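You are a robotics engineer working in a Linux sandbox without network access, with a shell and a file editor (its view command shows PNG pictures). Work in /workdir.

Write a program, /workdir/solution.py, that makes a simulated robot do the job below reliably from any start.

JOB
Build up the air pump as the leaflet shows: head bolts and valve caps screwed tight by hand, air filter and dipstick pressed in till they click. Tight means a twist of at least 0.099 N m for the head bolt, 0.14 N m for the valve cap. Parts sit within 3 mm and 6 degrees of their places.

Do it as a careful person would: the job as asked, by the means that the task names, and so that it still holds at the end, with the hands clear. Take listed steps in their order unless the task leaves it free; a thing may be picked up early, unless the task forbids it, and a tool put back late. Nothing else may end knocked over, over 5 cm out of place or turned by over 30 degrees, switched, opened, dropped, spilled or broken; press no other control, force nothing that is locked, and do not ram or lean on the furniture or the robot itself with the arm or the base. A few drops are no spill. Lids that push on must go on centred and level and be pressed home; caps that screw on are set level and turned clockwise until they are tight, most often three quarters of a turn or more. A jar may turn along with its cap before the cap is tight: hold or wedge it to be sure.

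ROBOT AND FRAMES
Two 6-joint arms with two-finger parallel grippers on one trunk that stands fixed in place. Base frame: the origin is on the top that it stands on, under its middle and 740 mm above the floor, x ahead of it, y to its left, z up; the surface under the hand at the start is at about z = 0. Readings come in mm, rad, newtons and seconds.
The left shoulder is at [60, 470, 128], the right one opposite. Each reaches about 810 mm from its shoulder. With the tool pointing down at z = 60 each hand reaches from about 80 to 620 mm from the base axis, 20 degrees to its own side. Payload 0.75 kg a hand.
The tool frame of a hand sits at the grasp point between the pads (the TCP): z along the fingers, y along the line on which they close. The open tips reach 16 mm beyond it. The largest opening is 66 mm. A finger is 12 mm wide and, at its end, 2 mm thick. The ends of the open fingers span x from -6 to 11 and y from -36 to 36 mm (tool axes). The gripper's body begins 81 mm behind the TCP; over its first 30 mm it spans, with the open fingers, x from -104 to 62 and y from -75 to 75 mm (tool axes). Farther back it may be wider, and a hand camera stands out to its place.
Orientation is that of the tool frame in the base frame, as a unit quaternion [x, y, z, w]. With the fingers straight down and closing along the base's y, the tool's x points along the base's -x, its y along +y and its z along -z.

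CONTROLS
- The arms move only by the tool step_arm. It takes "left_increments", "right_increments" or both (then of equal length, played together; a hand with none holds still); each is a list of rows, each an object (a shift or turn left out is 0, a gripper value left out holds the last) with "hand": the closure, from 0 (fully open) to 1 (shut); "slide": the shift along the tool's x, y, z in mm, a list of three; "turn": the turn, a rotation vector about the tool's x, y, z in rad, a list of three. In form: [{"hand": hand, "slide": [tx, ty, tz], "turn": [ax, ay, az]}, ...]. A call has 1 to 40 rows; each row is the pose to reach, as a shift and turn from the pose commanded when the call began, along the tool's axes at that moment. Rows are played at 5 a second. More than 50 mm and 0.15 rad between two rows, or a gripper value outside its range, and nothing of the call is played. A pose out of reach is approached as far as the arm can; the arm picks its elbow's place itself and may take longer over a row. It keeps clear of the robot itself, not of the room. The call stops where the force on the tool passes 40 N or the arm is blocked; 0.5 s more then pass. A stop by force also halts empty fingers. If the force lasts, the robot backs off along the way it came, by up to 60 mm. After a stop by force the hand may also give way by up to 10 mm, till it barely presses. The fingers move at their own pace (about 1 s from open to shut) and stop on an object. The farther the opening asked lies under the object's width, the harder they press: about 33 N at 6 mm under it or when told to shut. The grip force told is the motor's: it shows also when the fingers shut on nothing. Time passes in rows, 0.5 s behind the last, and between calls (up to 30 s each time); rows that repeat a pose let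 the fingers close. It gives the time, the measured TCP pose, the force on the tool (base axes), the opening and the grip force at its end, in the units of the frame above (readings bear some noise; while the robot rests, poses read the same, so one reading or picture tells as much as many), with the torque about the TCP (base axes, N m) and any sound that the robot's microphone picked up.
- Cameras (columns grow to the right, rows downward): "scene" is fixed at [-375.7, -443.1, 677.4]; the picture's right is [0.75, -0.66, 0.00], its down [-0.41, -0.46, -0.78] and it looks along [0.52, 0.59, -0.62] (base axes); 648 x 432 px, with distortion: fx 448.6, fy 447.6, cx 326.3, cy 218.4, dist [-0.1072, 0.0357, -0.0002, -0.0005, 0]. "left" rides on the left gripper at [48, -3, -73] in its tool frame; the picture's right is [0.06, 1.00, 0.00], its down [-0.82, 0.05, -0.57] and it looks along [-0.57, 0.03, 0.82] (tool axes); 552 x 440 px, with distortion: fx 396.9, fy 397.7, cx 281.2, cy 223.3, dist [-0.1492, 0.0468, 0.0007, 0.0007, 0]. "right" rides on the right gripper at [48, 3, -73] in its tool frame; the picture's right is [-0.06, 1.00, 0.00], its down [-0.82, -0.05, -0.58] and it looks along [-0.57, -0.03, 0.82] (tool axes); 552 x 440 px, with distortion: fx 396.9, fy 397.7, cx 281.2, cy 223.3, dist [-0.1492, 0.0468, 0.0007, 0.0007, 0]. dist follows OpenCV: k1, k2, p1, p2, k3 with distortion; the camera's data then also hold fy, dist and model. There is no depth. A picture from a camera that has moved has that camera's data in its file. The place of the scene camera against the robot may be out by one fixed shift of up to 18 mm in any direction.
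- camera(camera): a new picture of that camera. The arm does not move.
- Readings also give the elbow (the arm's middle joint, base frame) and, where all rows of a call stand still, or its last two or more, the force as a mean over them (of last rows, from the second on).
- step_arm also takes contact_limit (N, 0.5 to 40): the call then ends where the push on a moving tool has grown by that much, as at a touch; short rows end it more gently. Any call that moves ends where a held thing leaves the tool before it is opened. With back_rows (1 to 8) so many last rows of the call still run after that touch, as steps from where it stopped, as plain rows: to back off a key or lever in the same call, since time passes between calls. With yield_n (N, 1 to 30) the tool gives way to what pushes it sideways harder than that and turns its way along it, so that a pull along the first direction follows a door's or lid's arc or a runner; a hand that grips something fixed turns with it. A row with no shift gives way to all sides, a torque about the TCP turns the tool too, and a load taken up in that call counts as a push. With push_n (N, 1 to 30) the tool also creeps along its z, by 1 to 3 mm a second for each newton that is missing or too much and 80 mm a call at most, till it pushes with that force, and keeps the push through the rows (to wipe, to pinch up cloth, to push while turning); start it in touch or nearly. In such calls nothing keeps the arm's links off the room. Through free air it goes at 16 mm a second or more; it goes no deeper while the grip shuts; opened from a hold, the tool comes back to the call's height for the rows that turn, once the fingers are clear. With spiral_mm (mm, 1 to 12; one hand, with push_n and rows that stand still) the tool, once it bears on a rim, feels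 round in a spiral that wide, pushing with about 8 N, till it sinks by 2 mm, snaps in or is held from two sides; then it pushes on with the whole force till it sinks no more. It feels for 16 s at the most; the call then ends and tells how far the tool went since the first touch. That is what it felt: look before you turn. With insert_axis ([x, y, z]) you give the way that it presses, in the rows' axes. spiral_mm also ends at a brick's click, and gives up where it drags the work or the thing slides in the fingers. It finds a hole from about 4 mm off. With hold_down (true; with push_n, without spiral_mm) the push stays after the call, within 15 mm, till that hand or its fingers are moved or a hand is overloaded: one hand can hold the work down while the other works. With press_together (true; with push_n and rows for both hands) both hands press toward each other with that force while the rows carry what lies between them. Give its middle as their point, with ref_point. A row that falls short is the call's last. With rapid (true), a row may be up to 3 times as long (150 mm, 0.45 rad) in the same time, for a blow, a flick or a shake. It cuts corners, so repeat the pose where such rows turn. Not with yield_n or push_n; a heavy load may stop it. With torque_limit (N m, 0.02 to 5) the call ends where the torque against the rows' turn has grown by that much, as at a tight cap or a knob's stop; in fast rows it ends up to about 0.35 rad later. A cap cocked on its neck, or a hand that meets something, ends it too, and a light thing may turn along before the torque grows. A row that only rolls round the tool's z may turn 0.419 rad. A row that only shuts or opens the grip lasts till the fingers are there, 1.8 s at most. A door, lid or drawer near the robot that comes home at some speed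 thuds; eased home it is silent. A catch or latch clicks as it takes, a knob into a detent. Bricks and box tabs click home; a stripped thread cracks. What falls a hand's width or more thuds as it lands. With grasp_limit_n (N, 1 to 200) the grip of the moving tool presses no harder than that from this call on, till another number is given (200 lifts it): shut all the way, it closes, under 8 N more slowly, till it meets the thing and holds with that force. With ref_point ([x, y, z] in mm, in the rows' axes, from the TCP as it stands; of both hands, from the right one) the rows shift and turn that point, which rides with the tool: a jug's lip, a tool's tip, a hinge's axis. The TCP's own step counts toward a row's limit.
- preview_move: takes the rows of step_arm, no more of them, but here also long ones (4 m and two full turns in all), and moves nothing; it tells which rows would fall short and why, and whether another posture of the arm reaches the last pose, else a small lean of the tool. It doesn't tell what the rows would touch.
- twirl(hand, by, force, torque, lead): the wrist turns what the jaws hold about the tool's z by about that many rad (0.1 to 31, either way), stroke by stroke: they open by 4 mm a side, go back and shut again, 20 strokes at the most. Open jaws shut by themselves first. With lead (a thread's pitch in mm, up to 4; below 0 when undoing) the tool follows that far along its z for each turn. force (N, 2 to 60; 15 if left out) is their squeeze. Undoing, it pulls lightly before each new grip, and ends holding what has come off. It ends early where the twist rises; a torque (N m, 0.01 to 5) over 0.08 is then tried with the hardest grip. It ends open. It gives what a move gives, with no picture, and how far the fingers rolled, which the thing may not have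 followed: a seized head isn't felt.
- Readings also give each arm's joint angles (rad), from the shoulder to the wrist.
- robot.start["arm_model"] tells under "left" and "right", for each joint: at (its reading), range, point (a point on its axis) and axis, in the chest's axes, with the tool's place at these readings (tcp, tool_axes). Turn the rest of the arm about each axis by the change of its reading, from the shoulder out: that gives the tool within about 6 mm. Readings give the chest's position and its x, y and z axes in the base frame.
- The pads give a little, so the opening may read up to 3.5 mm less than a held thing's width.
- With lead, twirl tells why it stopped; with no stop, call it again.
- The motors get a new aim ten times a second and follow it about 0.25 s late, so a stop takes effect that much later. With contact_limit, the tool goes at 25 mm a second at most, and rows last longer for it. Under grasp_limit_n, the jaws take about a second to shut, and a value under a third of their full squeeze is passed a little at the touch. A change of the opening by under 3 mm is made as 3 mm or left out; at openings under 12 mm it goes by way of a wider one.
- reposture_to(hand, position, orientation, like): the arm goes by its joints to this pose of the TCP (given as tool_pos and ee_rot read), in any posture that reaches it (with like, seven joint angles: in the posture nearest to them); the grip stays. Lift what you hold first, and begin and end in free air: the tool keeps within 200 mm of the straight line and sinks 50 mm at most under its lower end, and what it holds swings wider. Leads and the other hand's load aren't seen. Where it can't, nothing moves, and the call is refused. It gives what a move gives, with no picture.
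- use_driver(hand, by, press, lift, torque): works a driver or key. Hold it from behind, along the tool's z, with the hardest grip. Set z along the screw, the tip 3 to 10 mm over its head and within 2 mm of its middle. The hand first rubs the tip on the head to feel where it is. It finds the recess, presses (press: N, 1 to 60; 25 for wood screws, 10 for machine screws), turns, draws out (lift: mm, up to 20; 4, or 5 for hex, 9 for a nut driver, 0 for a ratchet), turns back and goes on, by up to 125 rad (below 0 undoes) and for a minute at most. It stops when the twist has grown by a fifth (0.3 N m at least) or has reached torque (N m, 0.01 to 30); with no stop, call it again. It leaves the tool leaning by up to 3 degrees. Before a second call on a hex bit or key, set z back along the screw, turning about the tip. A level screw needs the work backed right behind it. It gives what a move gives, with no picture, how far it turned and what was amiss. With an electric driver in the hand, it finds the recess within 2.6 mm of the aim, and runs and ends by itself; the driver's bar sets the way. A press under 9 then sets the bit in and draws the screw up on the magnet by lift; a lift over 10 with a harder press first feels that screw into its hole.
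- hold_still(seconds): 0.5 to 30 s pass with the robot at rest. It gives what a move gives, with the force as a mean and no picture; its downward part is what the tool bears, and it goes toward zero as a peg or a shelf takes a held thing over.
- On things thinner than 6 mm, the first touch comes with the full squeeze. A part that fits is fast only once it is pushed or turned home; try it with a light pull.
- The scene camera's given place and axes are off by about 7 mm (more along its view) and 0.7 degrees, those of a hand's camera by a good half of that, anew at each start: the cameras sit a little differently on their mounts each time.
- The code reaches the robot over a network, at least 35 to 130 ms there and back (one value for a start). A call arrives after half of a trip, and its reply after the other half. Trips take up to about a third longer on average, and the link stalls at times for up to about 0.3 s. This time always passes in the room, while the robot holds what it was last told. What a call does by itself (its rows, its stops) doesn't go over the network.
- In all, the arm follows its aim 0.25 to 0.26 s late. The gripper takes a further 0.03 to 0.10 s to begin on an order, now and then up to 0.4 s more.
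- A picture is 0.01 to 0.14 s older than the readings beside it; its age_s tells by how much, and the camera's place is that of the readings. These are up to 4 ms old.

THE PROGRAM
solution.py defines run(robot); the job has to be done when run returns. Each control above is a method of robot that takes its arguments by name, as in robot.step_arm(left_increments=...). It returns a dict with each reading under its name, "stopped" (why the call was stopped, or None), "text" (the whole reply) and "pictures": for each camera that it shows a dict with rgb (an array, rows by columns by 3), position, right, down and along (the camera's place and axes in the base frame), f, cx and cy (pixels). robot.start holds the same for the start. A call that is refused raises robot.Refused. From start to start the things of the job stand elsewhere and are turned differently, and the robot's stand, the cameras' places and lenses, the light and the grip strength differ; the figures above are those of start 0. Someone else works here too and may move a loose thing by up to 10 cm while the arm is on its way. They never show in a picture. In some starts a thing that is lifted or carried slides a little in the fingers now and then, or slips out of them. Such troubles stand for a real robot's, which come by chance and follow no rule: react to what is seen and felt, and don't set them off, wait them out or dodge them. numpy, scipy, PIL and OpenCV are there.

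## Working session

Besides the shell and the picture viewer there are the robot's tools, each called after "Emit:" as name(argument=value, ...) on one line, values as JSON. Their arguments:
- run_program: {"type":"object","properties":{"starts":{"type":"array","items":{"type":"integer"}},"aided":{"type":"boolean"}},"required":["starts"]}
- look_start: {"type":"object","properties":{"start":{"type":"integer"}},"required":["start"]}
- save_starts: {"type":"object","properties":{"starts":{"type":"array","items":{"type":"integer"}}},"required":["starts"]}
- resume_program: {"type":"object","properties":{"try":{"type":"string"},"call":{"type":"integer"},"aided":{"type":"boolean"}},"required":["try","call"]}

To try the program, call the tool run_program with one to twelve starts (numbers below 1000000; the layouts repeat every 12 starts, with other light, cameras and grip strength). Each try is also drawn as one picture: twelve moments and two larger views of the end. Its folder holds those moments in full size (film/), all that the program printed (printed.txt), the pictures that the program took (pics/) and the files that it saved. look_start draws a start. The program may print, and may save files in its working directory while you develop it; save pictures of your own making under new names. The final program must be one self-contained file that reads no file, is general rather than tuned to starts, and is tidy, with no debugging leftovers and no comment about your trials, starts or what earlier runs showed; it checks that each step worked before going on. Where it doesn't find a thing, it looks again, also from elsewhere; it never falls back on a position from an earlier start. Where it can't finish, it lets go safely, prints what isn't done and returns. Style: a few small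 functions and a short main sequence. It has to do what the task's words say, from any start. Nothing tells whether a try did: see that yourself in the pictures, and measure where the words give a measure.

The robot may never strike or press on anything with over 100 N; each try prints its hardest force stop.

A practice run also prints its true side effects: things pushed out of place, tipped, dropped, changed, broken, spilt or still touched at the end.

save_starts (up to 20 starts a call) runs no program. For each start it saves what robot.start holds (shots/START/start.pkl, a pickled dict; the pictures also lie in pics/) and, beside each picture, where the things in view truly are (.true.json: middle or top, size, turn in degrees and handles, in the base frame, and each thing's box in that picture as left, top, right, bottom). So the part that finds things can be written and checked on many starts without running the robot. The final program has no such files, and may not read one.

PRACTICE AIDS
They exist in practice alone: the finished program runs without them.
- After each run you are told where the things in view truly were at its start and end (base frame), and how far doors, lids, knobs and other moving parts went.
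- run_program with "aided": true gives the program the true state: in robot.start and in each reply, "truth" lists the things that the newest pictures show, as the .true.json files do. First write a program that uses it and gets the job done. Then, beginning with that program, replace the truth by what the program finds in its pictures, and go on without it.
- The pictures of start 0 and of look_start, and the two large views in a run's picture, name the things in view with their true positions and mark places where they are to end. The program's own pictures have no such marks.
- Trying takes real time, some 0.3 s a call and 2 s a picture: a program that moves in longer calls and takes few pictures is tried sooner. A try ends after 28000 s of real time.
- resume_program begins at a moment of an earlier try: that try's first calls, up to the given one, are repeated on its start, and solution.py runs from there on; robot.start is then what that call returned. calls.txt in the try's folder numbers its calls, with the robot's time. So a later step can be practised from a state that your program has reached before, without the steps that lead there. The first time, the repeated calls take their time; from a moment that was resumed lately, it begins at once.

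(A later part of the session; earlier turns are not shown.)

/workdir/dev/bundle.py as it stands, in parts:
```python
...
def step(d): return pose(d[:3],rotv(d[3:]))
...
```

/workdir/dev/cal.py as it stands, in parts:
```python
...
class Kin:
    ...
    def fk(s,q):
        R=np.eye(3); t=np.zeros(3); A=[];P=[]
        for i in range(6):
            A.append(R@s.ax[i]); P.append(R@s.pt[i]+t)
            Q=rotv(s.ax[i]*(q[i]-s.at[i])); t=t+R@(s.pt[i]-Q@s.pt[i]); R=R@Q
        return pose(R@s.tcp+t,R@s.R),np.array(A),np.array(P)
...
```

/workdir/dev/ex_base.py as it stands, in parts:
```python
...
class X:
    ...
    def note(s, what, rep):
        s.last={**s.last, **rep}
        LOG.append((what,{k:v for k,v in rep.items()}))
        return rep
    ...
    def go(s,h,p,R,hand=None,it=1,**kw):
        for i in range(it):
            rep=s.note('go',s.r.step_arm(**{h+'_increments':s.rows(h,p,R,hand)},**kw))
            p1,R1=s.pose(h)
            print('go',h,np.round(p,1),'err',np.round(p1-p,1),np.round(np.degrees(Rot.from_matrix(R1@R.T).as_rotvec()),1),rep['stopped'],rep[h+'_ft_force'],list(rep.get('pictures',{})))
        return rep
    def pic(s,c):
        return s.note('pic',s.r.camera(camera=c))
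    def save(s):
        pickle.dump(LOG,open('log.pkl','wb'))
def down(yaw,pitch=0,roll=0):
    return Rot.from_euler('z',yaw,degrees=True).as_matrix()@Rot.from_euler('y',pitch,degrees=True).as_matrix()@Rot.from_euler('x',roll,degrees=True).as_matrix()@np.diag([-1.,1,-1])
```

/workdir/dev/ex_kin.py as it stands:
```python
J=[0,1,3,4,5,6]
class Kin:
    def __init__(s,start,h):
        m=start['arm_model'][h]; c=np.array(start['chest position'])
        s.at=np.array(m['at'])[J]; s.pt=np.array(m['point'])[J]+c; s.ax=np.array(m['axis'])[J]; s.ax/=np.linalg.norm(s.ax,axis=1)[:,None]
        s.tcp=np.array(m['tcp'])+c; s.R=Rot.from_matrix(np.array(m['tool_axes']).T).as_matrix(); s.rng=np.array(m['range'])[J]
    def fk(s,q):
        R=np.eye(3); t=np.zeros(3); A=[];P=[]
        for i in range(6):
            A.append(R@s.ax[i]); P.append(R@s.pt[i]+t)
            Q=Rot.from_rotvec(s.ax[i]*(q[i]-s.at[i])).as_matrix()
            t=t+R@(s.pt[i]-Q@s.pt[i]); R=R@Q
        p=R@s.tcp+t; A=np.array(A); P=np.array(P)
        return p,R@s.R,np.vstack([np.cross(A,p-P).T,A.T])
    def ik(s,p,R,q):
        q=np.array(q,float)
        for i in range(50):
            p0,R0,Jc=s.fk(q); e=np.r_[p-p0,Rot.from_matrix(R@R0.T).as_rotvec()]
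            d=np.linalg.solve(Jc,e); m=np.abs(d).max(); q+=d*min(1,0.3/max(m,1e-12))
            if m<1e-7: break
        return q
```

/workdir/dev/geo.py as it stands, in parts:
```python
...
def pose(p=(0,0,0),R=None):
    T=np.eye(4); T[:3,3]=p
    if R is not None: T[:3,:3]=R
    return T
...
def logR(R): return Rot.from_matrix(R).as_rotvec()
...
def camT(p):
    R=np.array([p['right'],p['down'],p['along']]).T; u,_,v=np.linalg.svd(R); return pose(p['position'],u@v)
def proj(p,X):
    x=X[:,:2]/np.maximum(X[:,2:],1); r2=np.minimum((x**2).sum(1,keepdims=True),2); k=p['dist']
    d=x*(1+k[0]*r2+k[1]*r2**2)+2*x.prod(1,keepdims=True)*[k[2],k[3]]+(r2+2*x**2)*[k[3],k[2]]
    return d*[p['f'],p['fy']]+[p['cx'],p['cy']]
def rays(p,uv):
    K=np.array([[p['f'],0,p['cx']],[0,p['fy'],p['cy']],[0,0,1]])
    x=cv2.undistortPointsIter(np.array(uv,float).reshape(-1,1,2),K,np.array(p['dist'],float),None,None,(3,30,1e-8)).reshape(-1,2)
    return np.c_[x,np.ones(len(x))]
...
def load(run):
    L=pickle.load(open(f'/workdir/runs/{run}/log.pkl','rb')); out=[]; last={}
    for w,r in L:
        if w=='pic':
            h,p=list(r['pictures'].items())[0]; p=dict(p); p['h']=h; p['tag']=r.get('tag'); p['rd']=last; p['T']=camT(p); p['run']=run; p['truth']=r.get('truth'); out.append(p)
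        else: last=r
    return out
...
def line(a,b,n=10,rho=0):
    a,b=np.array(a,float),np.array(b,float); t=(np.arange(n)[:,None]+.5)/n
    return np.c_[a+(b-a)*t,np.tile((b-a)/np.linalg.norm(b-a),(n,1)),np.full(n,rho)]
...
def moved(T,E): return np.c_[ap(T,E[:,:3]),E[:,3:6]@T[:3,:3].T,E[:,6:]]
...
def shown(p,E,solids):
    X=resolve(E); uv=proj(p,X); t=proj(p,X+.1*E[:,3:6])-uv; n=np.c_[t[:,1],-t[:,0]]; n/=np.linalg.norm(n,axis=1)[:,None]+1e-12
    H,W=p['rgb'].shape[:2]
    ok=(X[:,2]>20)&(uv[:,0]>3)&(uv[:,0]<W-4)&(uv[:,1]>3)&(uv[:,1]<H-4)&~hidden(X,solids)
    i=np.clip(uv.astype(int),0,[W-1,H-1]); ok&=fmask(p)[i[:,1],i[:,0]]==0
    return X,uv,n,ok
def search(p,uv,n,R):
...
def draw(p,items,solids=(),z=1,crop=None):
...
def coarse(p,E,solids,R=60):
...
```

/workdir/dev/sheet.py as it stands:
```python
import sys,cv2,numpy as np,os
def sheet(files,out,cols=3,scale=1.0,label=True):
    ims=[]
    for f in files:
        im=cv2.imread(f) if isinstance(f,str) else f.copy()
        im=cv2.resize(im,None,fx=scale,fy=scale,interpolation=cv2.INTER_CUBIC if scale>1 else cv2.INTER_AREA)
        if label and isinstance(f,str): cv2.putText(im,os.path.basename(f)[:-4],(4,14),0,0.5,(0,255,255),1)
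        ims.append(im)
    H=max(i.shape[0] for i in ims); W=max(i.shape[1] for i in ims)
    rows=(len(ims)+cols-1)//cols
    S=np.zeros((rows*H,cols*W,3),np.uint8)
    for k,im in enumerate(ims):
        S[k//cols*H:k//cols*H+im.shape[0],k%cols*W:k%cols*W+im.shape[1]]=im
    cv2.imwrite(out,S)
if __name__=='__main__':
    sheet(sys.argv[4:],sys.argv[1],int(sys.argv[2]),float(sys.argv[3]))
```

```bash
cd /workdir/dev; cat > t6.py <<'EOF'
from cal import *
P,Ws=pickle.load(open('b2.pkl','rb'))
# direction of last motion
for s in (0,5):
    L=pickle.load(open(f'/workdir/runs/004_start{s}/log.pkl','rb')); k=0; Q=[p for p in P if p['s']==s]; hist={'left':[], 'right':[]}
    for w,r in L:
        if w=='go':
            for h in hist: hist[h].append(np.array(r[h+'_joint angles'])[J])
        elif r['tag']!='leaf':
            p=Q[k]; k+=1; H=hist[p['h']]; b=np.zeros(6)
            for a0,a1 in zip(H[:-1],H[1:]): b=np.clip(b+(a1-a0)/.006,-1,1)
            p['b']=b
def fit2(P):
    def pred(x,p): return p['K'].fk(p['qm']+x[:6]+x[12:18]*p['tau']+x[18:24]*p['b'])[0]@p['X']@step(x[6:12])
    def res(x):
        r=[]
        for p in P:
            D=inv(p['C'])@pred(x,p); r+=list(ap(D,np.array([[0,0,150.]]))[0]-[0,0,150])+list(logR(D[:3,:3])*150)
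        return np.r_[r,x/np.r_[[.05]*6,[6]*3,[.008]*3,.01,.01,.01,.03,.03,.03,[.005]*6]*.4]
    o=least_squares(res,np.zeros(24),loss='soft_l1',x_scale=np.r_[[.01]*6,[1]*3,[.01]*15]); r=o.fun[:-24].reshape(-1,6)
    print(len(P),'joint',np.degrees(o.x[:6]),'mount',o.x[6:9],np.degrees(o.x[9:12]),'\n flex deg/Nm',np.degrees(o.x[12:18]),'backlash',np.degrees(o.x[18:]),'\n   rms',np.sqrt((r**2).mean(0)),'max',np.abs(r).max(0))
for k in [(0,'left'),(0,'right'),(5,'left'),(5,'right')]:
    fit2([p for p in P if (p['s'],p['h'])==k and np.mean(p['q'])>.65])
print(P[0]['tau'],P[24]['tau'])
from sheet import sheet
out=[]
for h in('left','right'):
    for s in range(0,12,2):
        im=cv2.imread(f'/workdir/shots/{s}/pics/000_{h}.png'); im=np.hstack([im[70:220,60:180],im[70:220,380:500]]); out.append((255*(im/255.)**.6).astype(np.uint8))
        st=pickle.load(open(f'/workdir/shots/{s}/start.pkl','rb')); p=st['pictures'][h]; T=pose(st[h+'_tool_pos'],Rot.from_quat(st[h+'_ee_rot']).as_matrix()); X=inv(T)@camT(p)
        print(h,s,p['f'],p['fy'],p['cx'],p['cy'],p['dist'][:2],X[:3,3],np.degrees(logR(X[:3,:3])))
sheet(out,'/workdir/v/a.png',6,1.3)
EOF
python3 t6.py
```

```text
23 joint [-1.04 -0.58  0.24  2.98  0.09 -1.42] mount [1.63 2.35 8.45] [-0.38  0.14  0.1 ] 
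 flex deg/Nm [ 0.    0.02 -0.03 -0.43  0.14 -0.  ] backlash [ 0.02  0.01 -0.02 -0.04 -0.01  0.03] 
   rms [0.46 0.32 0.51 0.91 0.66 0.51] max [0.9  0.96 1.7  3.62 2.17 1.49]
23 joint [-0.11 -0.66 -0.25  2.54 -1.24 -0.89] mount [ 1.9   5.17 14.  ] [ 0.2  -0.23 -0.3 ] 
 flex deg/Nm [ 0.    0.02  0.09  2.13  0.27 -0.  ] backlash [ 0.04 -0.06 -0.08  0.09 -0.03 -0.  ] 
   rms [1.16 0.71 0.99 0.75 0.54 0.38] max [2.31 1.57 2.6  2.14 1.92 0.81]
22 joint [ 0.01 -0.08  0.42 -0.23 -0.54  0.22] mount [-1.46 -1.56  7.56] [-0.21 -0.03 -0.03] 
 flex deg/Nm [-0.   -0.01 -0.03 -0.37 -0.32  0.  ] backlash [-0.01 -0.04 -0.03 -0.   -0.03 -0.01] 
   rms [0.18 0.25 0.32 0.61 0.33 0.26] max [0.6  0.8  0.69 2.6  1.03 0.92]
18 joint [-0.27  0.27  0.71 -1.14  1.68  5.03] mount [-1.94 -2.83  0.83] [ 0.69 -0.23  0.06] 
 flex deg/Nm [-0.   -0.01 -0.3  -0.41  1.1  -0.  ] backlash [-0.02  0.07  0.14 -0.01  0.09  0.05] 
   rms [1.22 0.61 0.68 0.72 0.44 0.65] max [3.07 1.47 2.01 1.54 1.04 1.64]
[ 0.    5.45  3.56 -0.    0.    0.  ] [ 0.    9.07  3.24  0.02 -0.14  0.  ]
left 0 396.9 397.7 281.2 223.3 [-0.15  0.05] [ 48.19  -2.36 -73.13] [-28.04 -26.53  83.76]
left 2 396.9 397.7 281.2 223.3 [-0.15  0.05] [ 47.08  -2.86 -72.94] [-28.02 -26.29  83.69]
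left 4 396.9 397.7 281.2 223.3 [-0.15  0.05] [ 48.32  -3.21 -72.75] [-28.08 -26.41  83.68]
left 6 396.9 397.7 281.2 223.3 [-0.15  0.05] [ 48.07  -3.46 -73.06] [-28.11 -26.37  83.6 ]
left 8 396.9 397.7 281.2 223.3 [-0.15  0.05] [ 47.53  -3.36 -73.25] [-28.11 -26.34  83.64]
left 10 396.9 397.7 281.2 223.3 [-0.15  0.05] [ 48.28  -3.02 -73.16] [-28.15 -26.44  83.55]
right 0 396.9 397.7 281.2 223.3 [-0.15  0.05] [ 47.82   2.12 -72.87] [-26.98 -28.72  90.27]
right 2 396.9 397.7 281.2 223.3 [-0.15  0.05] [ 48.13   2.87 -73.16] [-26.81 -28.4   90.22]
right 4 396.9 397.7 281.2 223.3 [-0.15  0.05] [ 47.12   3.06 -73.07] [-26.78 -28.44  90.34]
right 6 396.9 397.7 281.2 223.3 [-0.15  0.05] [ 47.22   3.36 -73.18] [-26.91 -28.49  90.24]
right 8 396.9 397.7 281.2 223.3 [-0.15  0.05] [ 47.46   3.65 -73.28] [-26.81 -28.46  90.2 ]
right 10 396.9 397.7 281.2 223.3 [-0.15  0.05] [ 47.02   2.71 -73.27] [-26.95 -28.42  90.26]
```

View /workdir/v/a.png

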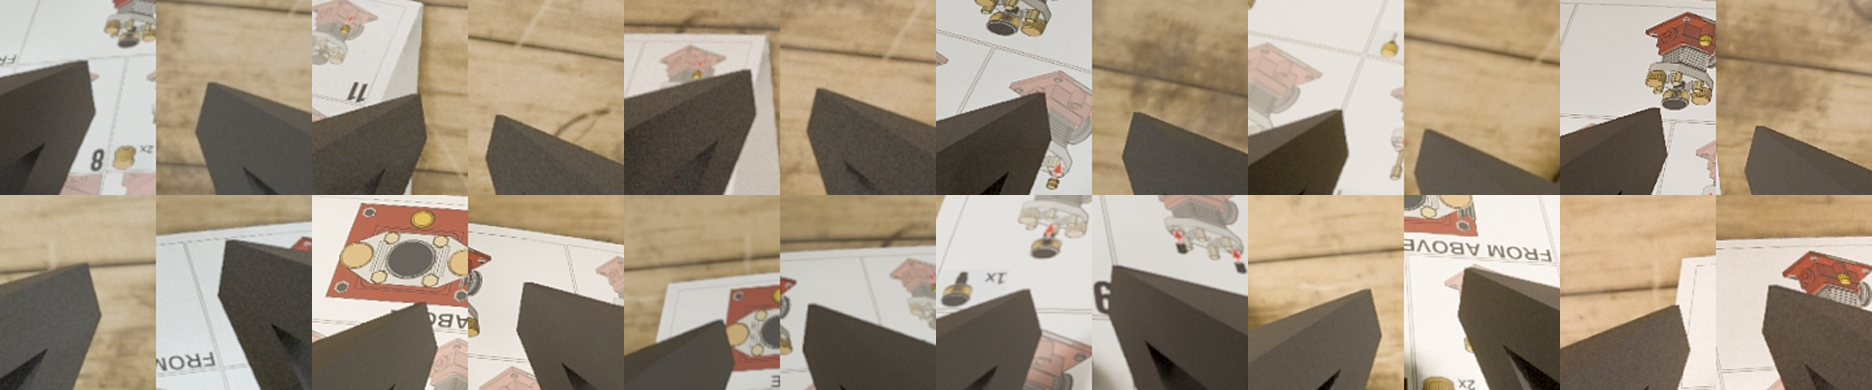

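```bash
cd /workdir/dev; cat > t7.py <<'EOF'
from cal import *
import copy
P,Ws=pickle.load(open('b2.pkl','rb'))
def fit2(P,on):
    sg=np.r_[[.05]*6,[6]*3,[.008]*3,0,.002,.003,.02,.02,0,[3]*3,[.005]*2,0,[3]*3,[.005]*4]; use=np.zeros(len(sg),bool); use[:12]=1
    for a,b in on: use[a:b]=1
    use&=sg>0
    def full(y): x=np.zeros(len(sg)); x[use]=y*sg[use]; return x
    def pred(x,p):
        K=copy.copy(p['K']); K.pt=K.pt.copy(); K.ax=K.ax.copy(); u=K.pt[2]-K.pt[1]; v=K.pt[4]-K.pt[2]; d=u/306*x[24]; e=v/300*x[25]+K.ax[2]*x[26]
        K.pt[2]+=d; K.pt[3:]+=d+e; K.tcp=K.tcp+d+e
        for j in (1,2,3,4):
            w=np.cross(K.ax[j],K.ax[j-1] if j!=2 else u/306); K.ax[j]=K.ax[j]+x[26+j]*(K.ax[j-1] if j!=2 else u/306); K.ax[j]/=np.linalg.norm(K.ax[j])
        B=pose(K.pt[0])@step(x[18:24])@pose(-K.pt[0])
        return B@K.fk(p['qm']+x[:6]+x[12:18]*p['tau'])[0]@p['X']@step(x[6:12])
    def res(y):
        r=[]; x=full(y)
        for p in P:
            D=inv(p['C'])@pred(x,p); r+=list(ap(D,np.array([[0,0,150.]]))[0]-[0,0,150])+list(logR(D[:3,:3])*150)
        return np.r_[r,y*.4]
    o=least_squares(res,np.zeros(use.sum()),loss='soft_l1'); r=o.fun[:-use.sum()].reshape(-1,6); x=full(o.x)
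    print(' ',on,'rms',np.sqrt((r**2).mean(0)),'j',np.degrees(x[:6]),'m',x[6:9],'fl',np.degrees(x[13:17]),'base',x[18:21],np.degrees(x[21:23]),'len',x[24:27])
for k in [(0,'left'),(0,'right'),(5,'left'),(5,'right')]:
    print(k)
    for on in [[(18,21)],[(18,27)],[(12,31)]]:
        fit2([p for p in P if (p['s'],p['h'])==k and np.mean(p['q'])>.72],on)
EOF
python3 t7.py
cd /workdir; cat dev/ex_base.py > solution.py; cat >> solution.py <<'EOF'
def run(robot):
    x=X(robot)
    try:
        for c in (0,.25,.5,.7,.85,1):
            x.note('go',robot.step_arm(left_increments=[dict(hand=c)]*4,right_increments=[dict(hand=c)]*4))
            x.pic('left'); x.pic('right')
    finally:
        x.save()
EOF
```

```text
(0, 'left')
  [(18, 21)] rms [0.22 0.19 0.48 0.51 0.64 0.45] j [-0.93 -0.28 -0.1   2.97  0.06 -1.3 ] m [1.72 2.97 8.34] fl [0. 0. 0. 0.] base [ 0.38  1.84 -0.41] [0. 0.] len [0. 0. 0.]
  [(18, 27)] rms [0.22 0.14 0.52 0.44 0.6  0.41] j [-0.87 -0.07 -0.08  2.89  0.02 -1.21] m [1.61 2.97 8.36] fl [0. 0. 0. 0.] base [0.04 2.13 0.07] [-0.22  0.1 ] len [-0.05  0.55  0.26]
  [(12, 31)] rms [0.22 0.13 0.51 0.43 0.6  0.39] j [-0.78  0.08  0.    2.97  0.04 -1.11] m [1.59 2.86 8.53] fl [-0.01 -0.06  0.18  0.17] base [-0.01  2.11  0.12] [-0.22  0.1 ] len [-0.09  0.09  1.1 ]
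(0, 'right')
  [(18, 21)] rms [0.21 0.34 0.54 0.89 0.66 0.32] j [-0.76 -0.23 -0.14  2.38 -1.43 -1.54] m [ 0.94  5.92 13.03] fl [0. 0. 0. 0.] base [-5.85 -0.54 -0.12] [0. 0.] len [0. 0. 0.]
  [(18, 27)] rms [0.15 0.33 0.51 0.85 0.63 0.3 ] j [-0.7  -0.47 -0.11  2.28 -1.44 -1.49] m [ 1.04  5.95 12.9 ] fl [0. 0. 0. 0.] base [-5.63 -0.56  0.07] [-0.2   0.24] len [-0.19  0.05  0.26]
  [(12, 31)] rms [0.15 0.34 0.5  0.79 0.62 0.29] j [-0.7  -0.52 -0.12  2.29 -1.44 -1.5 ] m [ 1.06  5.14 14.04] fl [0.01 0.02 0.7  0.41] base [-5.49 -0.57  1.59] [-0.1   0.21] len [-0.24  0.45  0.33]
(5, 'left')
  [(18, 21)] rms [0.11 0.14 0.26 0.26 0.2  0.15] j [ 0.05 -0.19  0.4  -0.22 -0.56  0.28] m [-1.53 -2.18  8.39] fl [0. 0. 0. 0.] base [ 0.38 -0.38  1.12] [0. 0.] len [0. 0. 0.]
  [(18, 27)] rms [0.11 0.12 0.22 0.24 0.19 0.17] j [ 0.02 -0.38  0.34 -0.23 -0.46  0.25] m [-1.49 -2.29  8.47] fl [0. 0. 0. 0.] base [ 0.64 -0.41  0.32] [0.17 0.01] len [ 0.4  -0.23 -0.49]
  [(12, 31)] rms [0.11 0.12 0.22 0.24 0.18 0.16] j [ 0.02 -0.46  0.33 -0.22 -0.45  0.25] m [-1.49 -2.27  8.45] fl [ 0.01  0.01 -0.1  -0.02] base [ 0.67 -0.34  0.39] [0.17 0.01] len [ 0.39  0.04 -0.53]
(5, 'right')
  [(18, 21)] rms [0.32 0.58 0.62 0.68 0.28 0.52] j [ 0.29 -0.05  0.36 -0.88  1.37  5.64] m [-0.54 -2.52 -1.41] fl [0. 0. 0. 0.] base [ 6.39  0.91 -0.55] [0. 0.] len [0. 0. 0.]
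  [(18, 27)] rms [0.38 0.52 0.5  0.7  0.3  0.5 ] j [ 0.23 -0.06  0.24 -0.82  1.41  5.56] m [-0.52 -2.72 -0.89] fl [0. 0. 0. 0.] base [ 6.02 -0.89 -0.07] [-0.12 -0.08] len [0.29 1.31 0.23]
  [(12, 31)] rms [0.4  0.37 0.47 0.51 0.28 0.43] j [ 0.16  0.04  0.96 -0.9   1.54  5.42] m [-0.8  -2.46 -1.3 ] fl [-0.01 -0.26  0.09  0.53] base [ 5.68  0.65 -0.62] [-0.17 -0.15] len [-0.38 -0.17  0.39]
```

Emit:
run_program(starts=[0,5,3,8])

```text
start 0: the program ran to its end; ended at 10 s after 18 calls; force stops 0; side effects: none; picture: runs/005_start0/film.png
truly, at the start (base frame, mm): piston middle [0.0, 104.0, 17.0], turned -96.0 degrees; piston pin middle [25.0, -100.0, 21.0], turned 1.0 degrees; cylinder barrel middle [24.0, 270.0, 28.0], turned -77.0 degrees; cylinder head middle [148.0, 226.0, 14.0], turned -98.0 degrees; brass valve middle [27.0, -173.0, 7.0], turned -67.0 degrees; valve spring middle [75.0, -56.0, 8.0], turned -68.0 degrees; brass valve middle [103.0, -141.0, 7.0], turned -115.0 degrees; valve spring middle [48.0, -248.0, 8.0], turned -115.0 degrees; head bolt middle [210.0, -131.0, 57.0], turned -90.0 degrees; head bolt middle [210.0, -167.0, 57.0], turned -90.0 degrees; head bolt middle [210.0, -203.0, 57.0], turned -90.0 degrees; head bolt middle [210.0, -239.0, 57.0], turned -90.0 degrees; valve cap middle [244.0, -33.0, 11.0], turned -55.0 degrees; valve cap middle [120.0, -198.0, 11.0], turned -68.0 degrees; air filter middle [220.0, 336.0, 50.0], turned -90.0 degrees; dipstick middle [220.0, 274.0, 26.0], turned -90.0 degrees
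truly, at the end (base frame, mm): piston middle [0.0, 104.0, 17.0], turned -96.0 degrees; piston pin middle [25.0, -100.0, 21.0], turned 1.0 degrees; cylinder barrel middle [24.0, 270.0, 28.0], turned -77.0 degrees; cylinder head middle [148.0, 226.0, 14.0], turned -98.0 degrees; brass valve middle [27.0, -173.0, 7.0], turned -67.0 degrees; valve spring middle [75.0, -56.0, 8.0], turned -68.0 degrees; brass valve middle [103.0, -141.0, 7.0], turned -115.0 degrees; valve spring middle [48.0, -248.0, 8.0], turned -115.0 degrees; head bolt middle [210.0, -131.0, 57.0], turned -90.0 degrees; head bolt middle [210.0, -167.0, 57.0], turned -90.0 degrees; head bolt middle [210.0, -203.0, 57.0], turned -90.0 degrees; head bolt middle [210.0, -239.0, 57.0], turned -90.0 degrees; valve cap middle [244.0, -33.0, 11.0], turned -55.0 degrees; valve cap middle [120.0, -198.0, 11.0], turned -68.0 degrees; air filter middle [220.0, 336.0, 50.0], turned -90.0 degrees; dipstick middle [220.0, 274.0, 26.0], turned -90.0 degrees

start 5: the program ran to its end; ended at 10 s after 18 calls; force stops 0; side effects: none; picture: runs/005_start5/film.png
truly, at the start (base frame, mm): piston middle [35.0, 173.0, 17.0], turned -91.0 degrees; piston pin middle [25.0, -100.0, 21.0], turned 1.0 degrees; cylinder barrel middle [12.0, 263.0, 28.0], turned -75.0 degrees; cylinder head middle [118.0, 221.0, 14.0], turned -95.0 degrees; brass valve middle [-49.0, -113.0, 7.0], turned -124.0 degrees; valve spring middle [27.0, -192.0, 8.0], turned -75.0 degrees; brass valve middle [104.0, -244.0, 7.0], turned -72.0 degrees; valve spring middle [137.0, -281.0, 8.0], turned -103.0 degrees; head bolt middle [210.0, -131.0, 57.0], turned -90.0 degrees; head bolt middle [210.0, -167.0, 57.0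], turned -90.0 degrees; head bolt middle [210.0, -203.0, 57.0], turned -90.0 degrees; head bolt middle [210.0, -239.0, 57.0], turned -90.0 degrees; valve cap middle [255.0, -46.0, 11.0], turned -115.0 degrees; valve cap middle [152.0, -86.0, 11.0], turned -98.0 degrees; air filter middle [220.0, 336.0, 50.0], turned -90.0 degrees; dipstick middle [220.0, 274.0, 26.0], turned -90.0 degrees
truly, at the end (base frame, mm): piston middle [35.0, 173.0, 17.0], turned -91.0 degrees; piston pin middle [25.0, -100.0, 21.0], turned 1.0 degrees; cylinder barrel middle [12.0, 263.0, 28.0], turned -75.0 degrees; cylinder head middle [118.0, 221.0, 14.0], turned -95.0 degrees; brass valve middle [-49.0, -113.0, 7.0], turned -124.0 degrees; valve spring middle [27.0, -192.0, 8.0], turned -75.0 degrees; brass valve middle [104.0, -244.0, 7.0], turned -72.0 degrees; valve spring middle [137.0, -281.0, 8.0], turned -103.0 degrees; head bolt middle [210.0, -131.0, 57.0], turned -90.0 degrees; head bolt middle [210.0, -167.0, 57.0], turned -90.0 degrees; head bolt middle [210.0, -203.0, 57.0], turned -90.0 degrees; head bolt middle [210.0, -239.0, 57.0], turned -90.0 degrees; valve cap middle [255.0, -46.0, 11.0], turned -115.0 degrees; valve cap middle [152.0, -86.0, 11.0], turned -98.0 degrees; air filter middle [220.0, 336.0, 50.0], turned -90.0 degrees; dipstick middle [220.0, 274.0, 26.0], turned -90.0 degrees

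start 3: the program ran to its end; ended at 10 s after 18 calls; force stops 0; side effects: none; picture: runs/005_start3/film.png
truly, at the start (base frame, mm): piston middle [12.0, 99.0, 17.0], turned -102.0 degrees; piston pin middle [25.0, -100.0, 21.0], turned 1.0 degrees; cylinder barrel middle [12.0, 280.0, 28.0], turned -105.0 degrees; cylinder head middle [133.0, 206.0, 14.0], turned -83.0 degrees; brass valve middle [-15.0, -128.0, 7.0], turned -74.0 degrees; valve spring middle [25.0, -186.0, 8.0], turned -105.0 degrees; brass valve middle [126.0, -284.0, 7.0], turned -114.0 degrees; valve spring middle [92.0, -97.0, 8.0], turned -107.0 degrees; head bolt middle [210.0, -131.0, 57.0], turned -90.0 degrees; head bolt middle [210.0, -167.0, 57.0], turned -90.0 degrees; head bolt middle [210.0, -203.0, 57.0], turned -90.0 degrees; head bolt middle [210.0, -239.0, 57.0], turned -90.0 degrees; valve cap middle [246.0, -27.0, 11.0], turned -97.0 degrees; valve cap middle [156.0, -151.0, 11.0], turned -87.0 degrees; air filter middle [220.0, 336.0, 50.0], turned -90.0 degrees; dipstick middle [220.0, 274.0, 26.0], turned -90.0 degrees
truly, at the end (base frame, mm): piston middle [12.0, 99.0, 17.0], turned -102.0 degrees; piston pin middle [25.0, -100.0, 21.0], turned 1.0 degrees; cylinder barrel middle [12.0, 280.0, 28.0], turned -105.0 degrees; cylinder head middle [133.0, 206.0, 14.0], turned -83.0 degrees; brass valve middle [-15.0, -128.0, 7.0], turned -74.0 degrees; valve spring middle [25.0, -186.0, 8.0], turned -105.0 degrees; brass valve middle [126.0, -284.0, 7.0], turned -114.0 degrees; valve spring middle [92.0, -97.0, 8.0], turned -107.0 degrees; head bolt middle [210.0, -131.0, 57.0], turned -90.0 degrees; head bolt middle [210.0, -167.0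, 57.0], turned -90.0 degrees; head bolt middle [210.0, -203.0, 57.0], turned -90.0 degrees; head bolt middle [210.0, -239.0, 57.0], turned -90.0 degrees; valve cap middle [246.0, -27.0, 11.0], turned -97.0 degrees; valve cap middle [156.0, -151.0, 11.0], turned -87.0 degrees; air filter middle [220.0, 336.0, 50.0], turned -90.0 degrees; dipstick middle [220.0, 274.0, 26.0], turned -90.0 degrees

start 8: the program ran to its end; ended at 10 s after 18 calls; force stops 0; side effects: none; picture: runs/005_start8/film.png
truly, at the start (base frame, mm): piston middle [43.0, 136.0, 17.0], turned -105.0 degrees; piston pin middle [25.0, -100.0, 21.0], turned 1.0 degrees; cylinder barrel middle [42.0, 276.0, 28.0], turned -84.0 degrees; cylinder head middle [137.0, 233.0, 14.0], turned -94.0 degrees; brass valve middle [-37.0, -109.0, 7.0], turned -93.0 degrees; valve spring middle [88.0, -169.0, 8.0], turned -88.0 degrees; brass valve middle [8.0, -152.0, 7.0], turned -118.0 degrees; valve spring middle [45.0, -237.0, 8.0], turned -61.0 degrees; head bolt middle [210.0, -131.0, 57.0], turned -90.0 degrees; head bolt middle [210.0, -167.0, 57.0], turned -90.0 degrees; head bolt middle [210.0, -203.0, 57.0], turned -90.0 degrees; head bolt middle [210.0, -239.0, 57.0], turned -90.0 degrees; valve cap middle [123.0, -127.0, 11.0], turned -74.0 degrees; valve cap middle [116.0, -221.0, 11.0], turned -91.0 degrees; air filter middle [220.0, 336.0, 50.0], turned -90.0 degrees; dipstick middle [220.0, 274.0, 26.0], turned -90.0 degrees
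truly, at the end (base frame, mm): piston middle [43.0, 136.0, 17.0], turned -105.0 degrees; piston pin middle [25.0, -100.0, 21.0], turned 1.0 degrees; cylinder barrel middle [42.0, 276.0, 28.0], turned -84.0 degrees; cylinder head middle [137.0, 233.0, 14.0], turned -94.0 degrees; brass valve middle [-37.0, -109.0, 7.0], turned -93.0 degrees; valve spring middle [88.0, -169.0, 8.0], turned -88.0 degrees; brass valve middle [8.0, -152.0, 7.0], turned -118.0 degrees; valve spring middle [45.0, -237.0, 8.0], turned -61.0 degrees; head bolt middle [210.0, -131.0, 57.0], turned -90.0 degrees; head bolt middle [210.0, -167.0, 57.0], turned -90.0 degrees; head bolt middle [210.0, -203.0, 57.0], turned -90.0 degrees; head bolt middle [210.0, -239.0, 57.0], turned -90.0 degrees; valve cap middle [123.0, -127.0, 11.0], turned -74.0 degrees; valve cap middle [116.0, -221.0, 11.0], turned -91.0 degrees; air filter middle [220.0, 336.0, 50.0], turned -90.0 degrees; dipstick middle [220.0, 274.0, 26.0], turned -90.0 degrees
```

```bash
cd /workdir/dev; cat > t8.py <<'EOF'
from cal import *
from sheet import sheet
P=load('005_start5')
print([(p['rd'][p['h']+'_opening']) for p in P])
out=[]
for p in P[0::2]:
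    im=(255*(p['rgb'][...,::-1]/255.)**.55).astype(np.uint8)
    for x in range(0,552,50):
        cv2.line(im,(x,0),(x,6),(0,0,255)); 
    for y in range(0,440,50): cv2.line(im,(0,y),(6,y),(0,0,255))
    out.append(im)
sheet(out,'/workdir/v/a.png',3,1)
EOF
python3 t8.py
```

```text
[65.9, 65.9, 49.9, 49.9, 33.1, 33.1, 19.9, 19.9, 10.1, 10.1, 0.0, 0.0]
```

View /workdir/v/a.png

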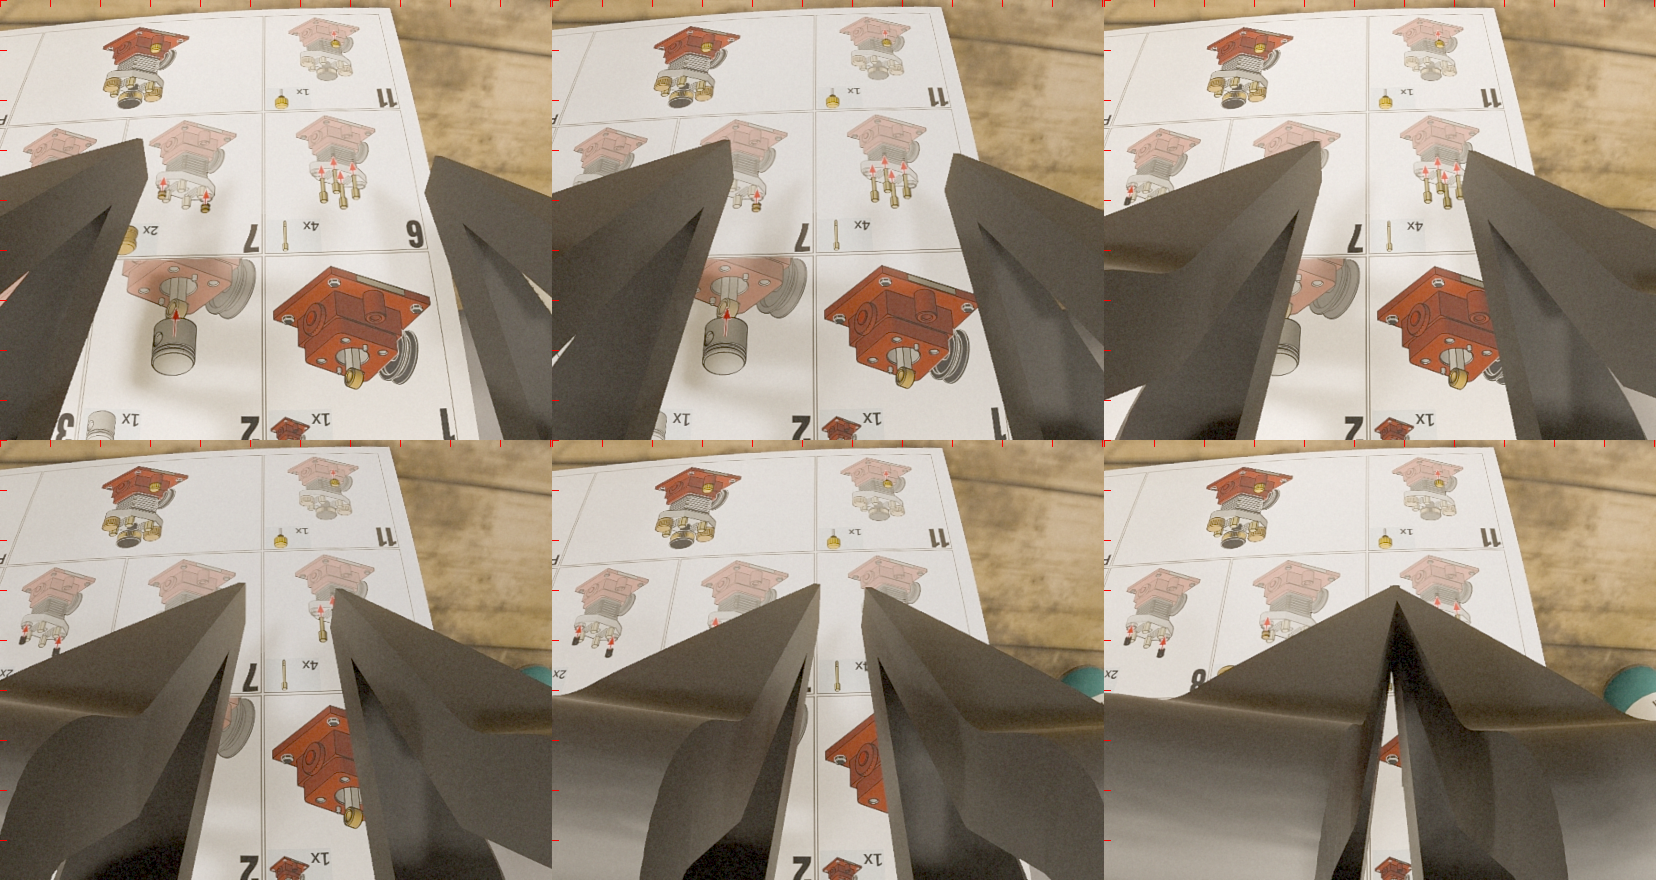

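```bash
cd /workdir/dev; cat > t9.py <<'EOF'
from cal import *
from sheet import sheet
import scipy.optimize as so
def Xnom(p,h,rd): return inv(pose(rd[h+'_tool_pos'],Rot.from_quat(rd[h+'_ee_rot']).as_matrix()))@p['T']
P=[]
for s in (0,5,3,8):
    for p in load(f'005_start{s}'): p['k']=(s,p['h']); p['w']=p['rd'][p['h']+'_opening']; p['X']=Xnom(p,p['h'],p['rd']); p['M']=np.zeros((440,552),np.uint8); P.append(p)
XN={}
for h in('left','right'):
    Xs=[p['X'] for p in P if p['h']==h]; XN[h]=pose(np.mean([x[:3,3] for x in Xs],0),Rot.from_matrix([x[:3,:3] for x in Xs]).mean().as_matrix()); print(h,XN[h][:3,3],Rot.from_matrix(XN[h][:3,:3]).as_rotvec().round(5).tolist())
X=XN['left']@step(np.array([-1.5,-2.2,8.4,0,0,0])); p=P[0]
def ray(uv): return X[:3,3],X[:3,:3]@rays(p,[uv])[0]
def tri(a,b):
    o,d1=ray(a); _,d2=ray(b); t=np.linalg.lstsq(np.c_[d1,-d2],np.array([0,-23.,0]),rcond=None)[0]; return o+t[0]*d1+[0,33,0]
A=tri((142,139),(245,143)); B=tri((147,180),(245,183)); print(A,B)
def plane(a,b,w):
    o,d1=ray(a); _,d2=ray(b); n=np.cross(d1,d2); return n,n@(o+[0,w/2,0])
for nm,l1,l2 in(('C',((147,180),(52,440)),((245,183),(172,440))),('D',((137,138),(0,179)),((239,143),(0,240)))):
    n1,c1=plane(*l1,66); n2,c2=plane(*l2,20)
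    for z in (16,0,-20,-40): print(nm,np.linalg.solve([n1,n2,[0,0,1]],[c1,c2,z]))
pickle.dump((P,XN),open('f1.pkl','wb'))
EOF
python3 t9.py
```

```text
left [ 47.75  -2.71 -73.15] [-0.48995, -0.46089, 1.46033]
right [ 47.76   2.62 -73.12] [-0.46896, -0.49737, 1.57534]
[ 8.82  0.16 16.06] [-1.11  0.32 15.24]
C [-0.98  0.32 16.  ]
C [-11.33  -3.34   0.  ]
C [-24.26  -7.92 -20.  ]
C [-37.19 -12.5  -40.  ]
D [ 9.29 -0.17 16.  ]
D [11.65 -8.91  0.  ]
D [ 14.6  -19.84 -20.  ]
D [ 17.54 -30.76 -40.  ]
```

```bash
cd /workdir/dev; cat > t10.py <<'EOF'
from cal import *
from sheet import sheet
P,XN=pickle.load(open('f1.pkl','rb')); P=[p for p in P if p['w']>5]
g=np.array([8.8,0,-1.1,0,16,-24.3,7.9,14.6,19.8,.3,0.,0])
def fing(g,w):
    E=[]
    for s in(-1,1):
        A=np.array([g[0],s*(w/2+g[1]),16]);B=np.array([g[2],s*(w/2+g[3]),g[4]]);C=np.array([g[5],s*(w/2+g[6]),-20]);D=np.array([g[7],s*(w/2+g[8]),-20]);A2=A+[0,s*g[9],0]
        E+=[line(A+.15*(B-A),B+.1*(A-B),8),line(B+.06*(C-B),C+.25*(C-B),16),line(A2+.1*(D-A2),A2+.8*(D-A2),16)]
    return np.vstack(E)
ks=sorted(set(p['k'] for p in P)); M={}
def meas(p,X,R):
    E=moved(inv(X),fing(g,p['w'])); Xc,uv,n,ok=shown(p,E,[]); r,s=search(p,uv,n,R); return uv+r[:,None]*n,n,s*ok
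for k in ks:
    Q=[p for p in P if p['k']==k]; best=[]
    for dz in (-6,-2,2,6,10,14):
        X=XN[k[1]]@step(np.array([0,0,dz,0,0,0.])); d,c,s=coarse(Q[0],moved(inv(X),fing(g,66)),[],50); best.append((s,np.array([-d[0]*(93-dz)/397,-d[1]*(93-dz)/397,dz,0,0,0])))
    M[k]=max(best,key=lambda b:b[0])[1]
from scipy.optimize import least_squares
for R in (10,8,5,3,3):
    ms=[meas(p,XN[p['k'][1]]@step(M[p['k']]),R) for p in P]
    def res(x):
        r=[]
        for p,(t,n,s) in zip(P,ms):
            i=ks.index(p['k']); X=XN[p['k'][1]]@step(x[12+6*i:18+6*i]); r.append(((proj(p,ap(inv(X),fing(x[:12],p['w'])[:,:3]))-t)*n).sum(1)*(s>3))
        return np.r_[np.concatenate(r),(x[12:].reshape(-1,6)/[4,4,8,.005,.005,.005]).ravel()*3,x[10:12],(x[12+6*ks.index((5,'left')):][:3]-[-1.5,-2.2,8.4])*5,(x[12+6*ks.index((0,'left')):][:3]-[1.7,2.97,8.34])*5]
    o=least_squares(res,np.r_[g,np.concatenate([M[k] for k in ks])],loss='cauchy',f_scale=R/4,x_scale=np.r_[[1]*12,[1,1,1,.01,.01,.01]*8],max_nfev=12)
    g=o.x[:12]; M={k:o.x[12+6*i:18+6*i] for i,k in enumerate(ks)}; print(R,np.median(np.abs(o.fun)),g)
for k in ks: print(k,M[k][:3],np.degrees(M[k][3:]))
out=[draw(p,[moved(inv(XN[p['k'][1]]@step(M[p['k']])),fing(g,p['w']))],[],1.51)[130:500] for p in (P[0],P[5],P[19],P[27])]
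sheet(out,'/workdir/v/a.png',2)
EOF
time python3 t10.py
```

```text
10 0.24183667455370195 [  8.36   0.04  -1.44  -0.21  15.08 -14.39   3.53  15.4   17.37   1.14   0.    -0.  ]
8 0.16619343187143562 [  8.79  -0.01  -1.07  -0.12  15.62 -14.13   3.52  15.8   17.58   1.34  -0.    -0.  ]
5 0.15532444703831388 [  8.71  -0.01  -1.12  -0.12  15.63 -14.21   3.53  15.78  17.5    1.43   0.     0.  ]
3 0.14906100476759038 [  8.56  -0.01  -1.26  -0.11  15.68 -14.29   3.53  15.73  17.45   1.51   0.    -0.  ]
3 0.14776122918307227 [  8.56  -0.01  -1.26  -0.11  15.68 -14.29   3.53  15.72  17.45   1.5   -0.     0.  ]
(0, 'left') [1.31 2.64 8.7 ] [-0.3   0.29  0.01]
(0, 'right') [ 1.3   4.69 13.14] [ 0.03 -0.46 -0.25]
(3, 'left') [ 0.71 -2.69  3.89] [-0.01  0.74 -0.35]
(3, 'right') [0.82 1.72 0.61] [0.   0.33 0.19]
(5, 'left') [-1.81 -2.2   8.41] [-0.25  0.05 -0.09]
(5, 'right') [-0.99 -3.55 -1.33] [ 0.32 -0.09 -0.46]
(8, 'left') [ 2.98 -3.59 -1.6 ] [ 0.03  0.86 -0.09]
(8, 'right') [-1.91  2.12  1.76] [-0.27 -0.13  0.16]
real	0m31.828s
user	0m33.589s
sys	0m0.914s
```

```bash
cd /workdir/dev; cat > an2.py <<'EOF'
import pickle,numpy as np
np.set_printoptions(linewidth=200,precision=1,suppress=True)
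for s in (0,1,2):
  D=pickle.load(open(f'/workdir/runs/003_start{s}/D.pkl','rb'))
  for h in ('left','right'):
    d=[e for e in D if e['h']==h and e['tag'][:1]=='j'][:192]
    dq=np.diff([e['qm'] for e in d],axis=0)*1e3; dc=np.diff([e['qc'] for e in d],axis=0)*1e3; lag=np.array([e['qc']-e['qm'] for e in d])[1:]*1e3
    o=[]
    for j in range(6):
        still=(np.abs(dc[:,j])<.01); up=(dc[:,j]>1)&(dq[:,j]>.5*dc[:,j]); dn=(dc[:,j]<-1)&(dq[:,j]<.5*dc[:,j]); k=np.arange(len(dq))<96
        o.append(f"j{j}: jit {dq[still,j].std():.1f} up {lag[up&k,j].mean():.0f}±{lag[up&k,j].std():.1f} dn {lag[dn&k,j].mean():.0f}±{lag[dn&k,j].std():.1f}")
    print(s,h,' | '.join(o))
D=pickle.load(open(f'/workdir/runs/003_start0/D.pkl','rb'))
d=[e for e in D if e['h']=='right' and e['tag'] in('j4','j5')][:32]
for e in d[:20]: print(e['t'],(e['qc']-e['qm'])*1e3,e['pm']-e['pc'],e['f'])
EOF
python3 an2.py 2>/dev/null
```

```text
0 left j0: jit 1.3 up -2±1.3 dn -6±0.7 | j1: jit 0.9 up 4±1.6 dn -16±9.4 | j2: jit 1.4 up 1±3.5 dn -9±3.2 | j3: jit 1.4 up 17±2.9 dn 10±1.5 | j4: jit 1.8 up 5±3.1 dn -1±5.2 | j5: jit 2.2 up -2±2.4 dn -9±3.1
0 right j0: jit 1.1 up 0±0.8 dn -7±2.1 | j1: jit 1.5 up 11±4.2 dn -14±12.6 | j2: jit 3.9 up -7±2.6 dn -1±5.1 | j3: jit 1.3 up 14±1.4 dn 4±2.1 | j4: jit 4.1 up 8±2.8 dn -1±5.6 | j5: jit 2.6 up 1±1.8 dn -3±2.3
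1 left j0: jit 1.2 up -1±1.2 dn -4±2.1 | j1: jit 0.8 up 8±1.2 dn -10±9.7 | j2: jit 1.1 up -3±2.5 dn -4±2.8 | j3: jit 1.4 up 13±2.3 dn 8±1.9 | j4: jit 2.0 up 7±3.8 dn 1±4.1 | j5: jit 2.0 up -1±4.1 dn -8±2.2
1 right j0: jit 1.8 up -55±5.1 dn -74±7.7 | j1: jit 11.7 up -183±4.4 dn -181±56.7 | j2: jit 28.8 up 241±112.2 dn 313±30.9 | j3: jit 1.7 up 1±2.3 dn -7±2.5 | j4: jit 14.9 up -114±5.5 dn -68±65.6 | j5: jit 9.9 up -50±3.5 dn -66±2.3
2 left j0: jit 0.9 up -1±3.2 dn -6±1.0 | j1: jit 0.9 up 1±1.4 dn -17±8.5 | j2: jit 1.2 up -2±1.3 dn -7±2.0 | j3: jit 1.5 up 13±2.8 dn 9±2.0 | j4: jit 2.0 up 3±3.5 dn -2±3.5 | j5: jit 1.6 up -2±4.7 dn -9±2.6
2 right j0: jit 2.3 up nan±nan dn 20±0.0 | j1: jit 1.9 up 201±0.0 dn 159±66.1 | j2: jit 3.3 up -123±98.3 dn -197±8.7 | j3: jit 4.1 up 37±1.5 dn 24±2.8 | j4: jit 4.6 up 95±5.6 dn 62±32.3 | j5: jit 3.5 up -230±1.1 dn -278±13.8
301.7 [-2.8 -3.9 -7.1  7.4  3.8 -0.4] [-0.   0.2 -4.1] [-1.6, -5.7, -2.9]
302.5 [-2.4 -1.3 -6.5  6.3  8.2 -0.4] [ 0.1  0.9 -2.6] [1.7, 6.1, 1.9]
303.4 [-2.  -2.2 -5.8  5.7 10.3 -0.1] [ 0.3  1.5 -2.8] [1.0, 5.7, 2.2]
304.4 [ -2.4  -0.3 -17.7   7.2  12.7  -0.1] [ 0.2  0.4 -5.2] [-1.0, -2.8, -2.2]
305.2 [ -2.3  -0.8 -12.2   6.8   6.8  -1.5] [ 0.1 -0.1 -3.9] [-0.3, -4.6, -3.4]
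306.0 [-2.  -1.5 -3.6  7.7 -5.9 -0.9] [ 0.2 -1.5 -1.7] [0.2, -3.8, -1.2]
306.7 [-2.3 -4.9  2.   8.1 -7.3 -1.2] [ 0.2 -0.9 -1.9] [-0.1, -2.3, -0.5]
307.5 [-2.7 -1.6 -5.3  8.3  0.4 -0.1] [ 0.1 -0.5 -2.4] [0.2, 2.8, 1.2]
308.3 [-2.6 -0.3 -9.2  8.5  6.6  0. ] [ 0.3  0.2 -2.8] [1.5, 6.9, 3.2]
309.2 [-2.7 -0.8 -6.6  8.3 -4.8 -0.1] [-0.1 -1.7 -2.3] [-0.8, -6.0, -3.1]
309.9 [-2.9 -0.6 -6.8  8.8 -3.9 -0.3] [-0.1 -1.6 -2.3] [-1.6, -4.4, -2.6]
310.7 [-2.5  0.6 -8.9  7.6 -1.  -0.2] [-0.1 -1.3 -2.3] [-1.5, -3.6, -1.1]
311.5 [-2.2 -1.   0.7  7.6 -2.5  0. ] [ 0.2 -0.4 -0.3] [0.1, 1.2, 0.1]
312.3 [-2.1 -3.3  4.3  6.9 -7.4  0. ] [ 0.1 -0.8 -0.5] [-0.3, 3.3, 2.2]
313.1 [-2.3  0.1 -0.6  7.4 -5.1 -1.7] [ 0.  -1.1 -0.2] [0.6, -1.0, 0.4]
314.0 [-2.2 -4.1 -3.2  7.2  9.3  0. ] [ 0.5  1.7 -3.1] [0.2, 6.2, 1.5]
314.8 [-2.1 -1.3 -8.3  7.6  5.9  2.3] [ 0.4  0.2 -3.1] [0.1, 1.3, -0.6]
315.8 [ -2.4  -0.  -10.7   6.2   5.4  -2. ] [-0.1 -0.2 -3.1] [0.9, 4.5, 1.8]
316.6 [-2.4 -1.2 -8.6  6.   7.3  5.6] [-0.   0.5 -3.1] [1.0, 7.5, 2.2]
317.3 [-3.1 -1.6  4.9  7.5 -7.2  3.3] [-0.3 -0.7  0.6] [-1.6, -9.0, -3.6]
```

```bash
cd /workdir; cat dev/ex_base.py dev/ex_kin.py > solution.py; cat >> solution.py <<'EOF'
def run(robot):
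    x=X(robot); out=open('out.txt','w'); np.set_printoptions(precision=1,suppress=True,linewidth=250)
    import builtins
    def pr(*a): builtins.print(*a,file=out)
    globals()['print']=lambda *a:None
    try:
        x.go('right',[220,-250,300],down(45)); x.go('right',[230,-430,280],down(20))
        for h,sg in (('left',1),('right',-1)):
            R=down(-sg*80); P=np.array([155,50,170.])
            x.go(h,[220,sg*200,300],down(-sg*45)); x.go(h,P,R)
            def series(name,f,n):
                S=[]
                for i in range(n): x.note('go',f()); S.append(x.pose(h)[0]-P)
                pr(h,name,x.last['clock']); pr(np.array(S).T)
            st=lambda rows,**k: robot.step_arm(**{h+'_increments':rows},**k)
            series('hold',lambda:robot.hold_still(seconds=.5),12)
            series('zero',lambda:st([dict(slide=[0,0,0])]),12)
            series('zero5',lambda:st([dict(slide=[0,0,0])]*5),8)
            for gain in (1,.5):
                x.go(h,P+[10,-10,15],R); x.go(h,P,R)
                series(f'corr{gain}',lambda:st([dict(slide=list(R.T@(P-x.pose(h)[0])*gain))]),14)
            x.go(h,P+[10,-10,15],R); x.go(h,P,R)
            series('corr slow',lambda:st([dict(slide=list(R.T@(P-x.pose(h)[0])*min(k/5,1))) for k in range(1,9)]),14)
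            series('desc',lambda:st([dict(slide=[0,0,.5*k]) for k in range(1,7)]),14)
            series('asc',lambda:st([dict(slide=[0,0,-.5*k]) for k in range(1,7)]),14)
            series('desc2',lambda:st([dict(slide=[0,0,3])]),14)
            x.go(h,P,R,it=3)
            r=x.note('go',st([dict(slide=[0,0,0])]*5,push_n=5)); pr(r['text'])
            x.go(h,[220,sg*200,300],down(-sg*45)); x.go(h,[230,sg*430,280],down(-sg*20))
    finally:
        x.save(); out.close()
EOF
```

```text
(no output)
```

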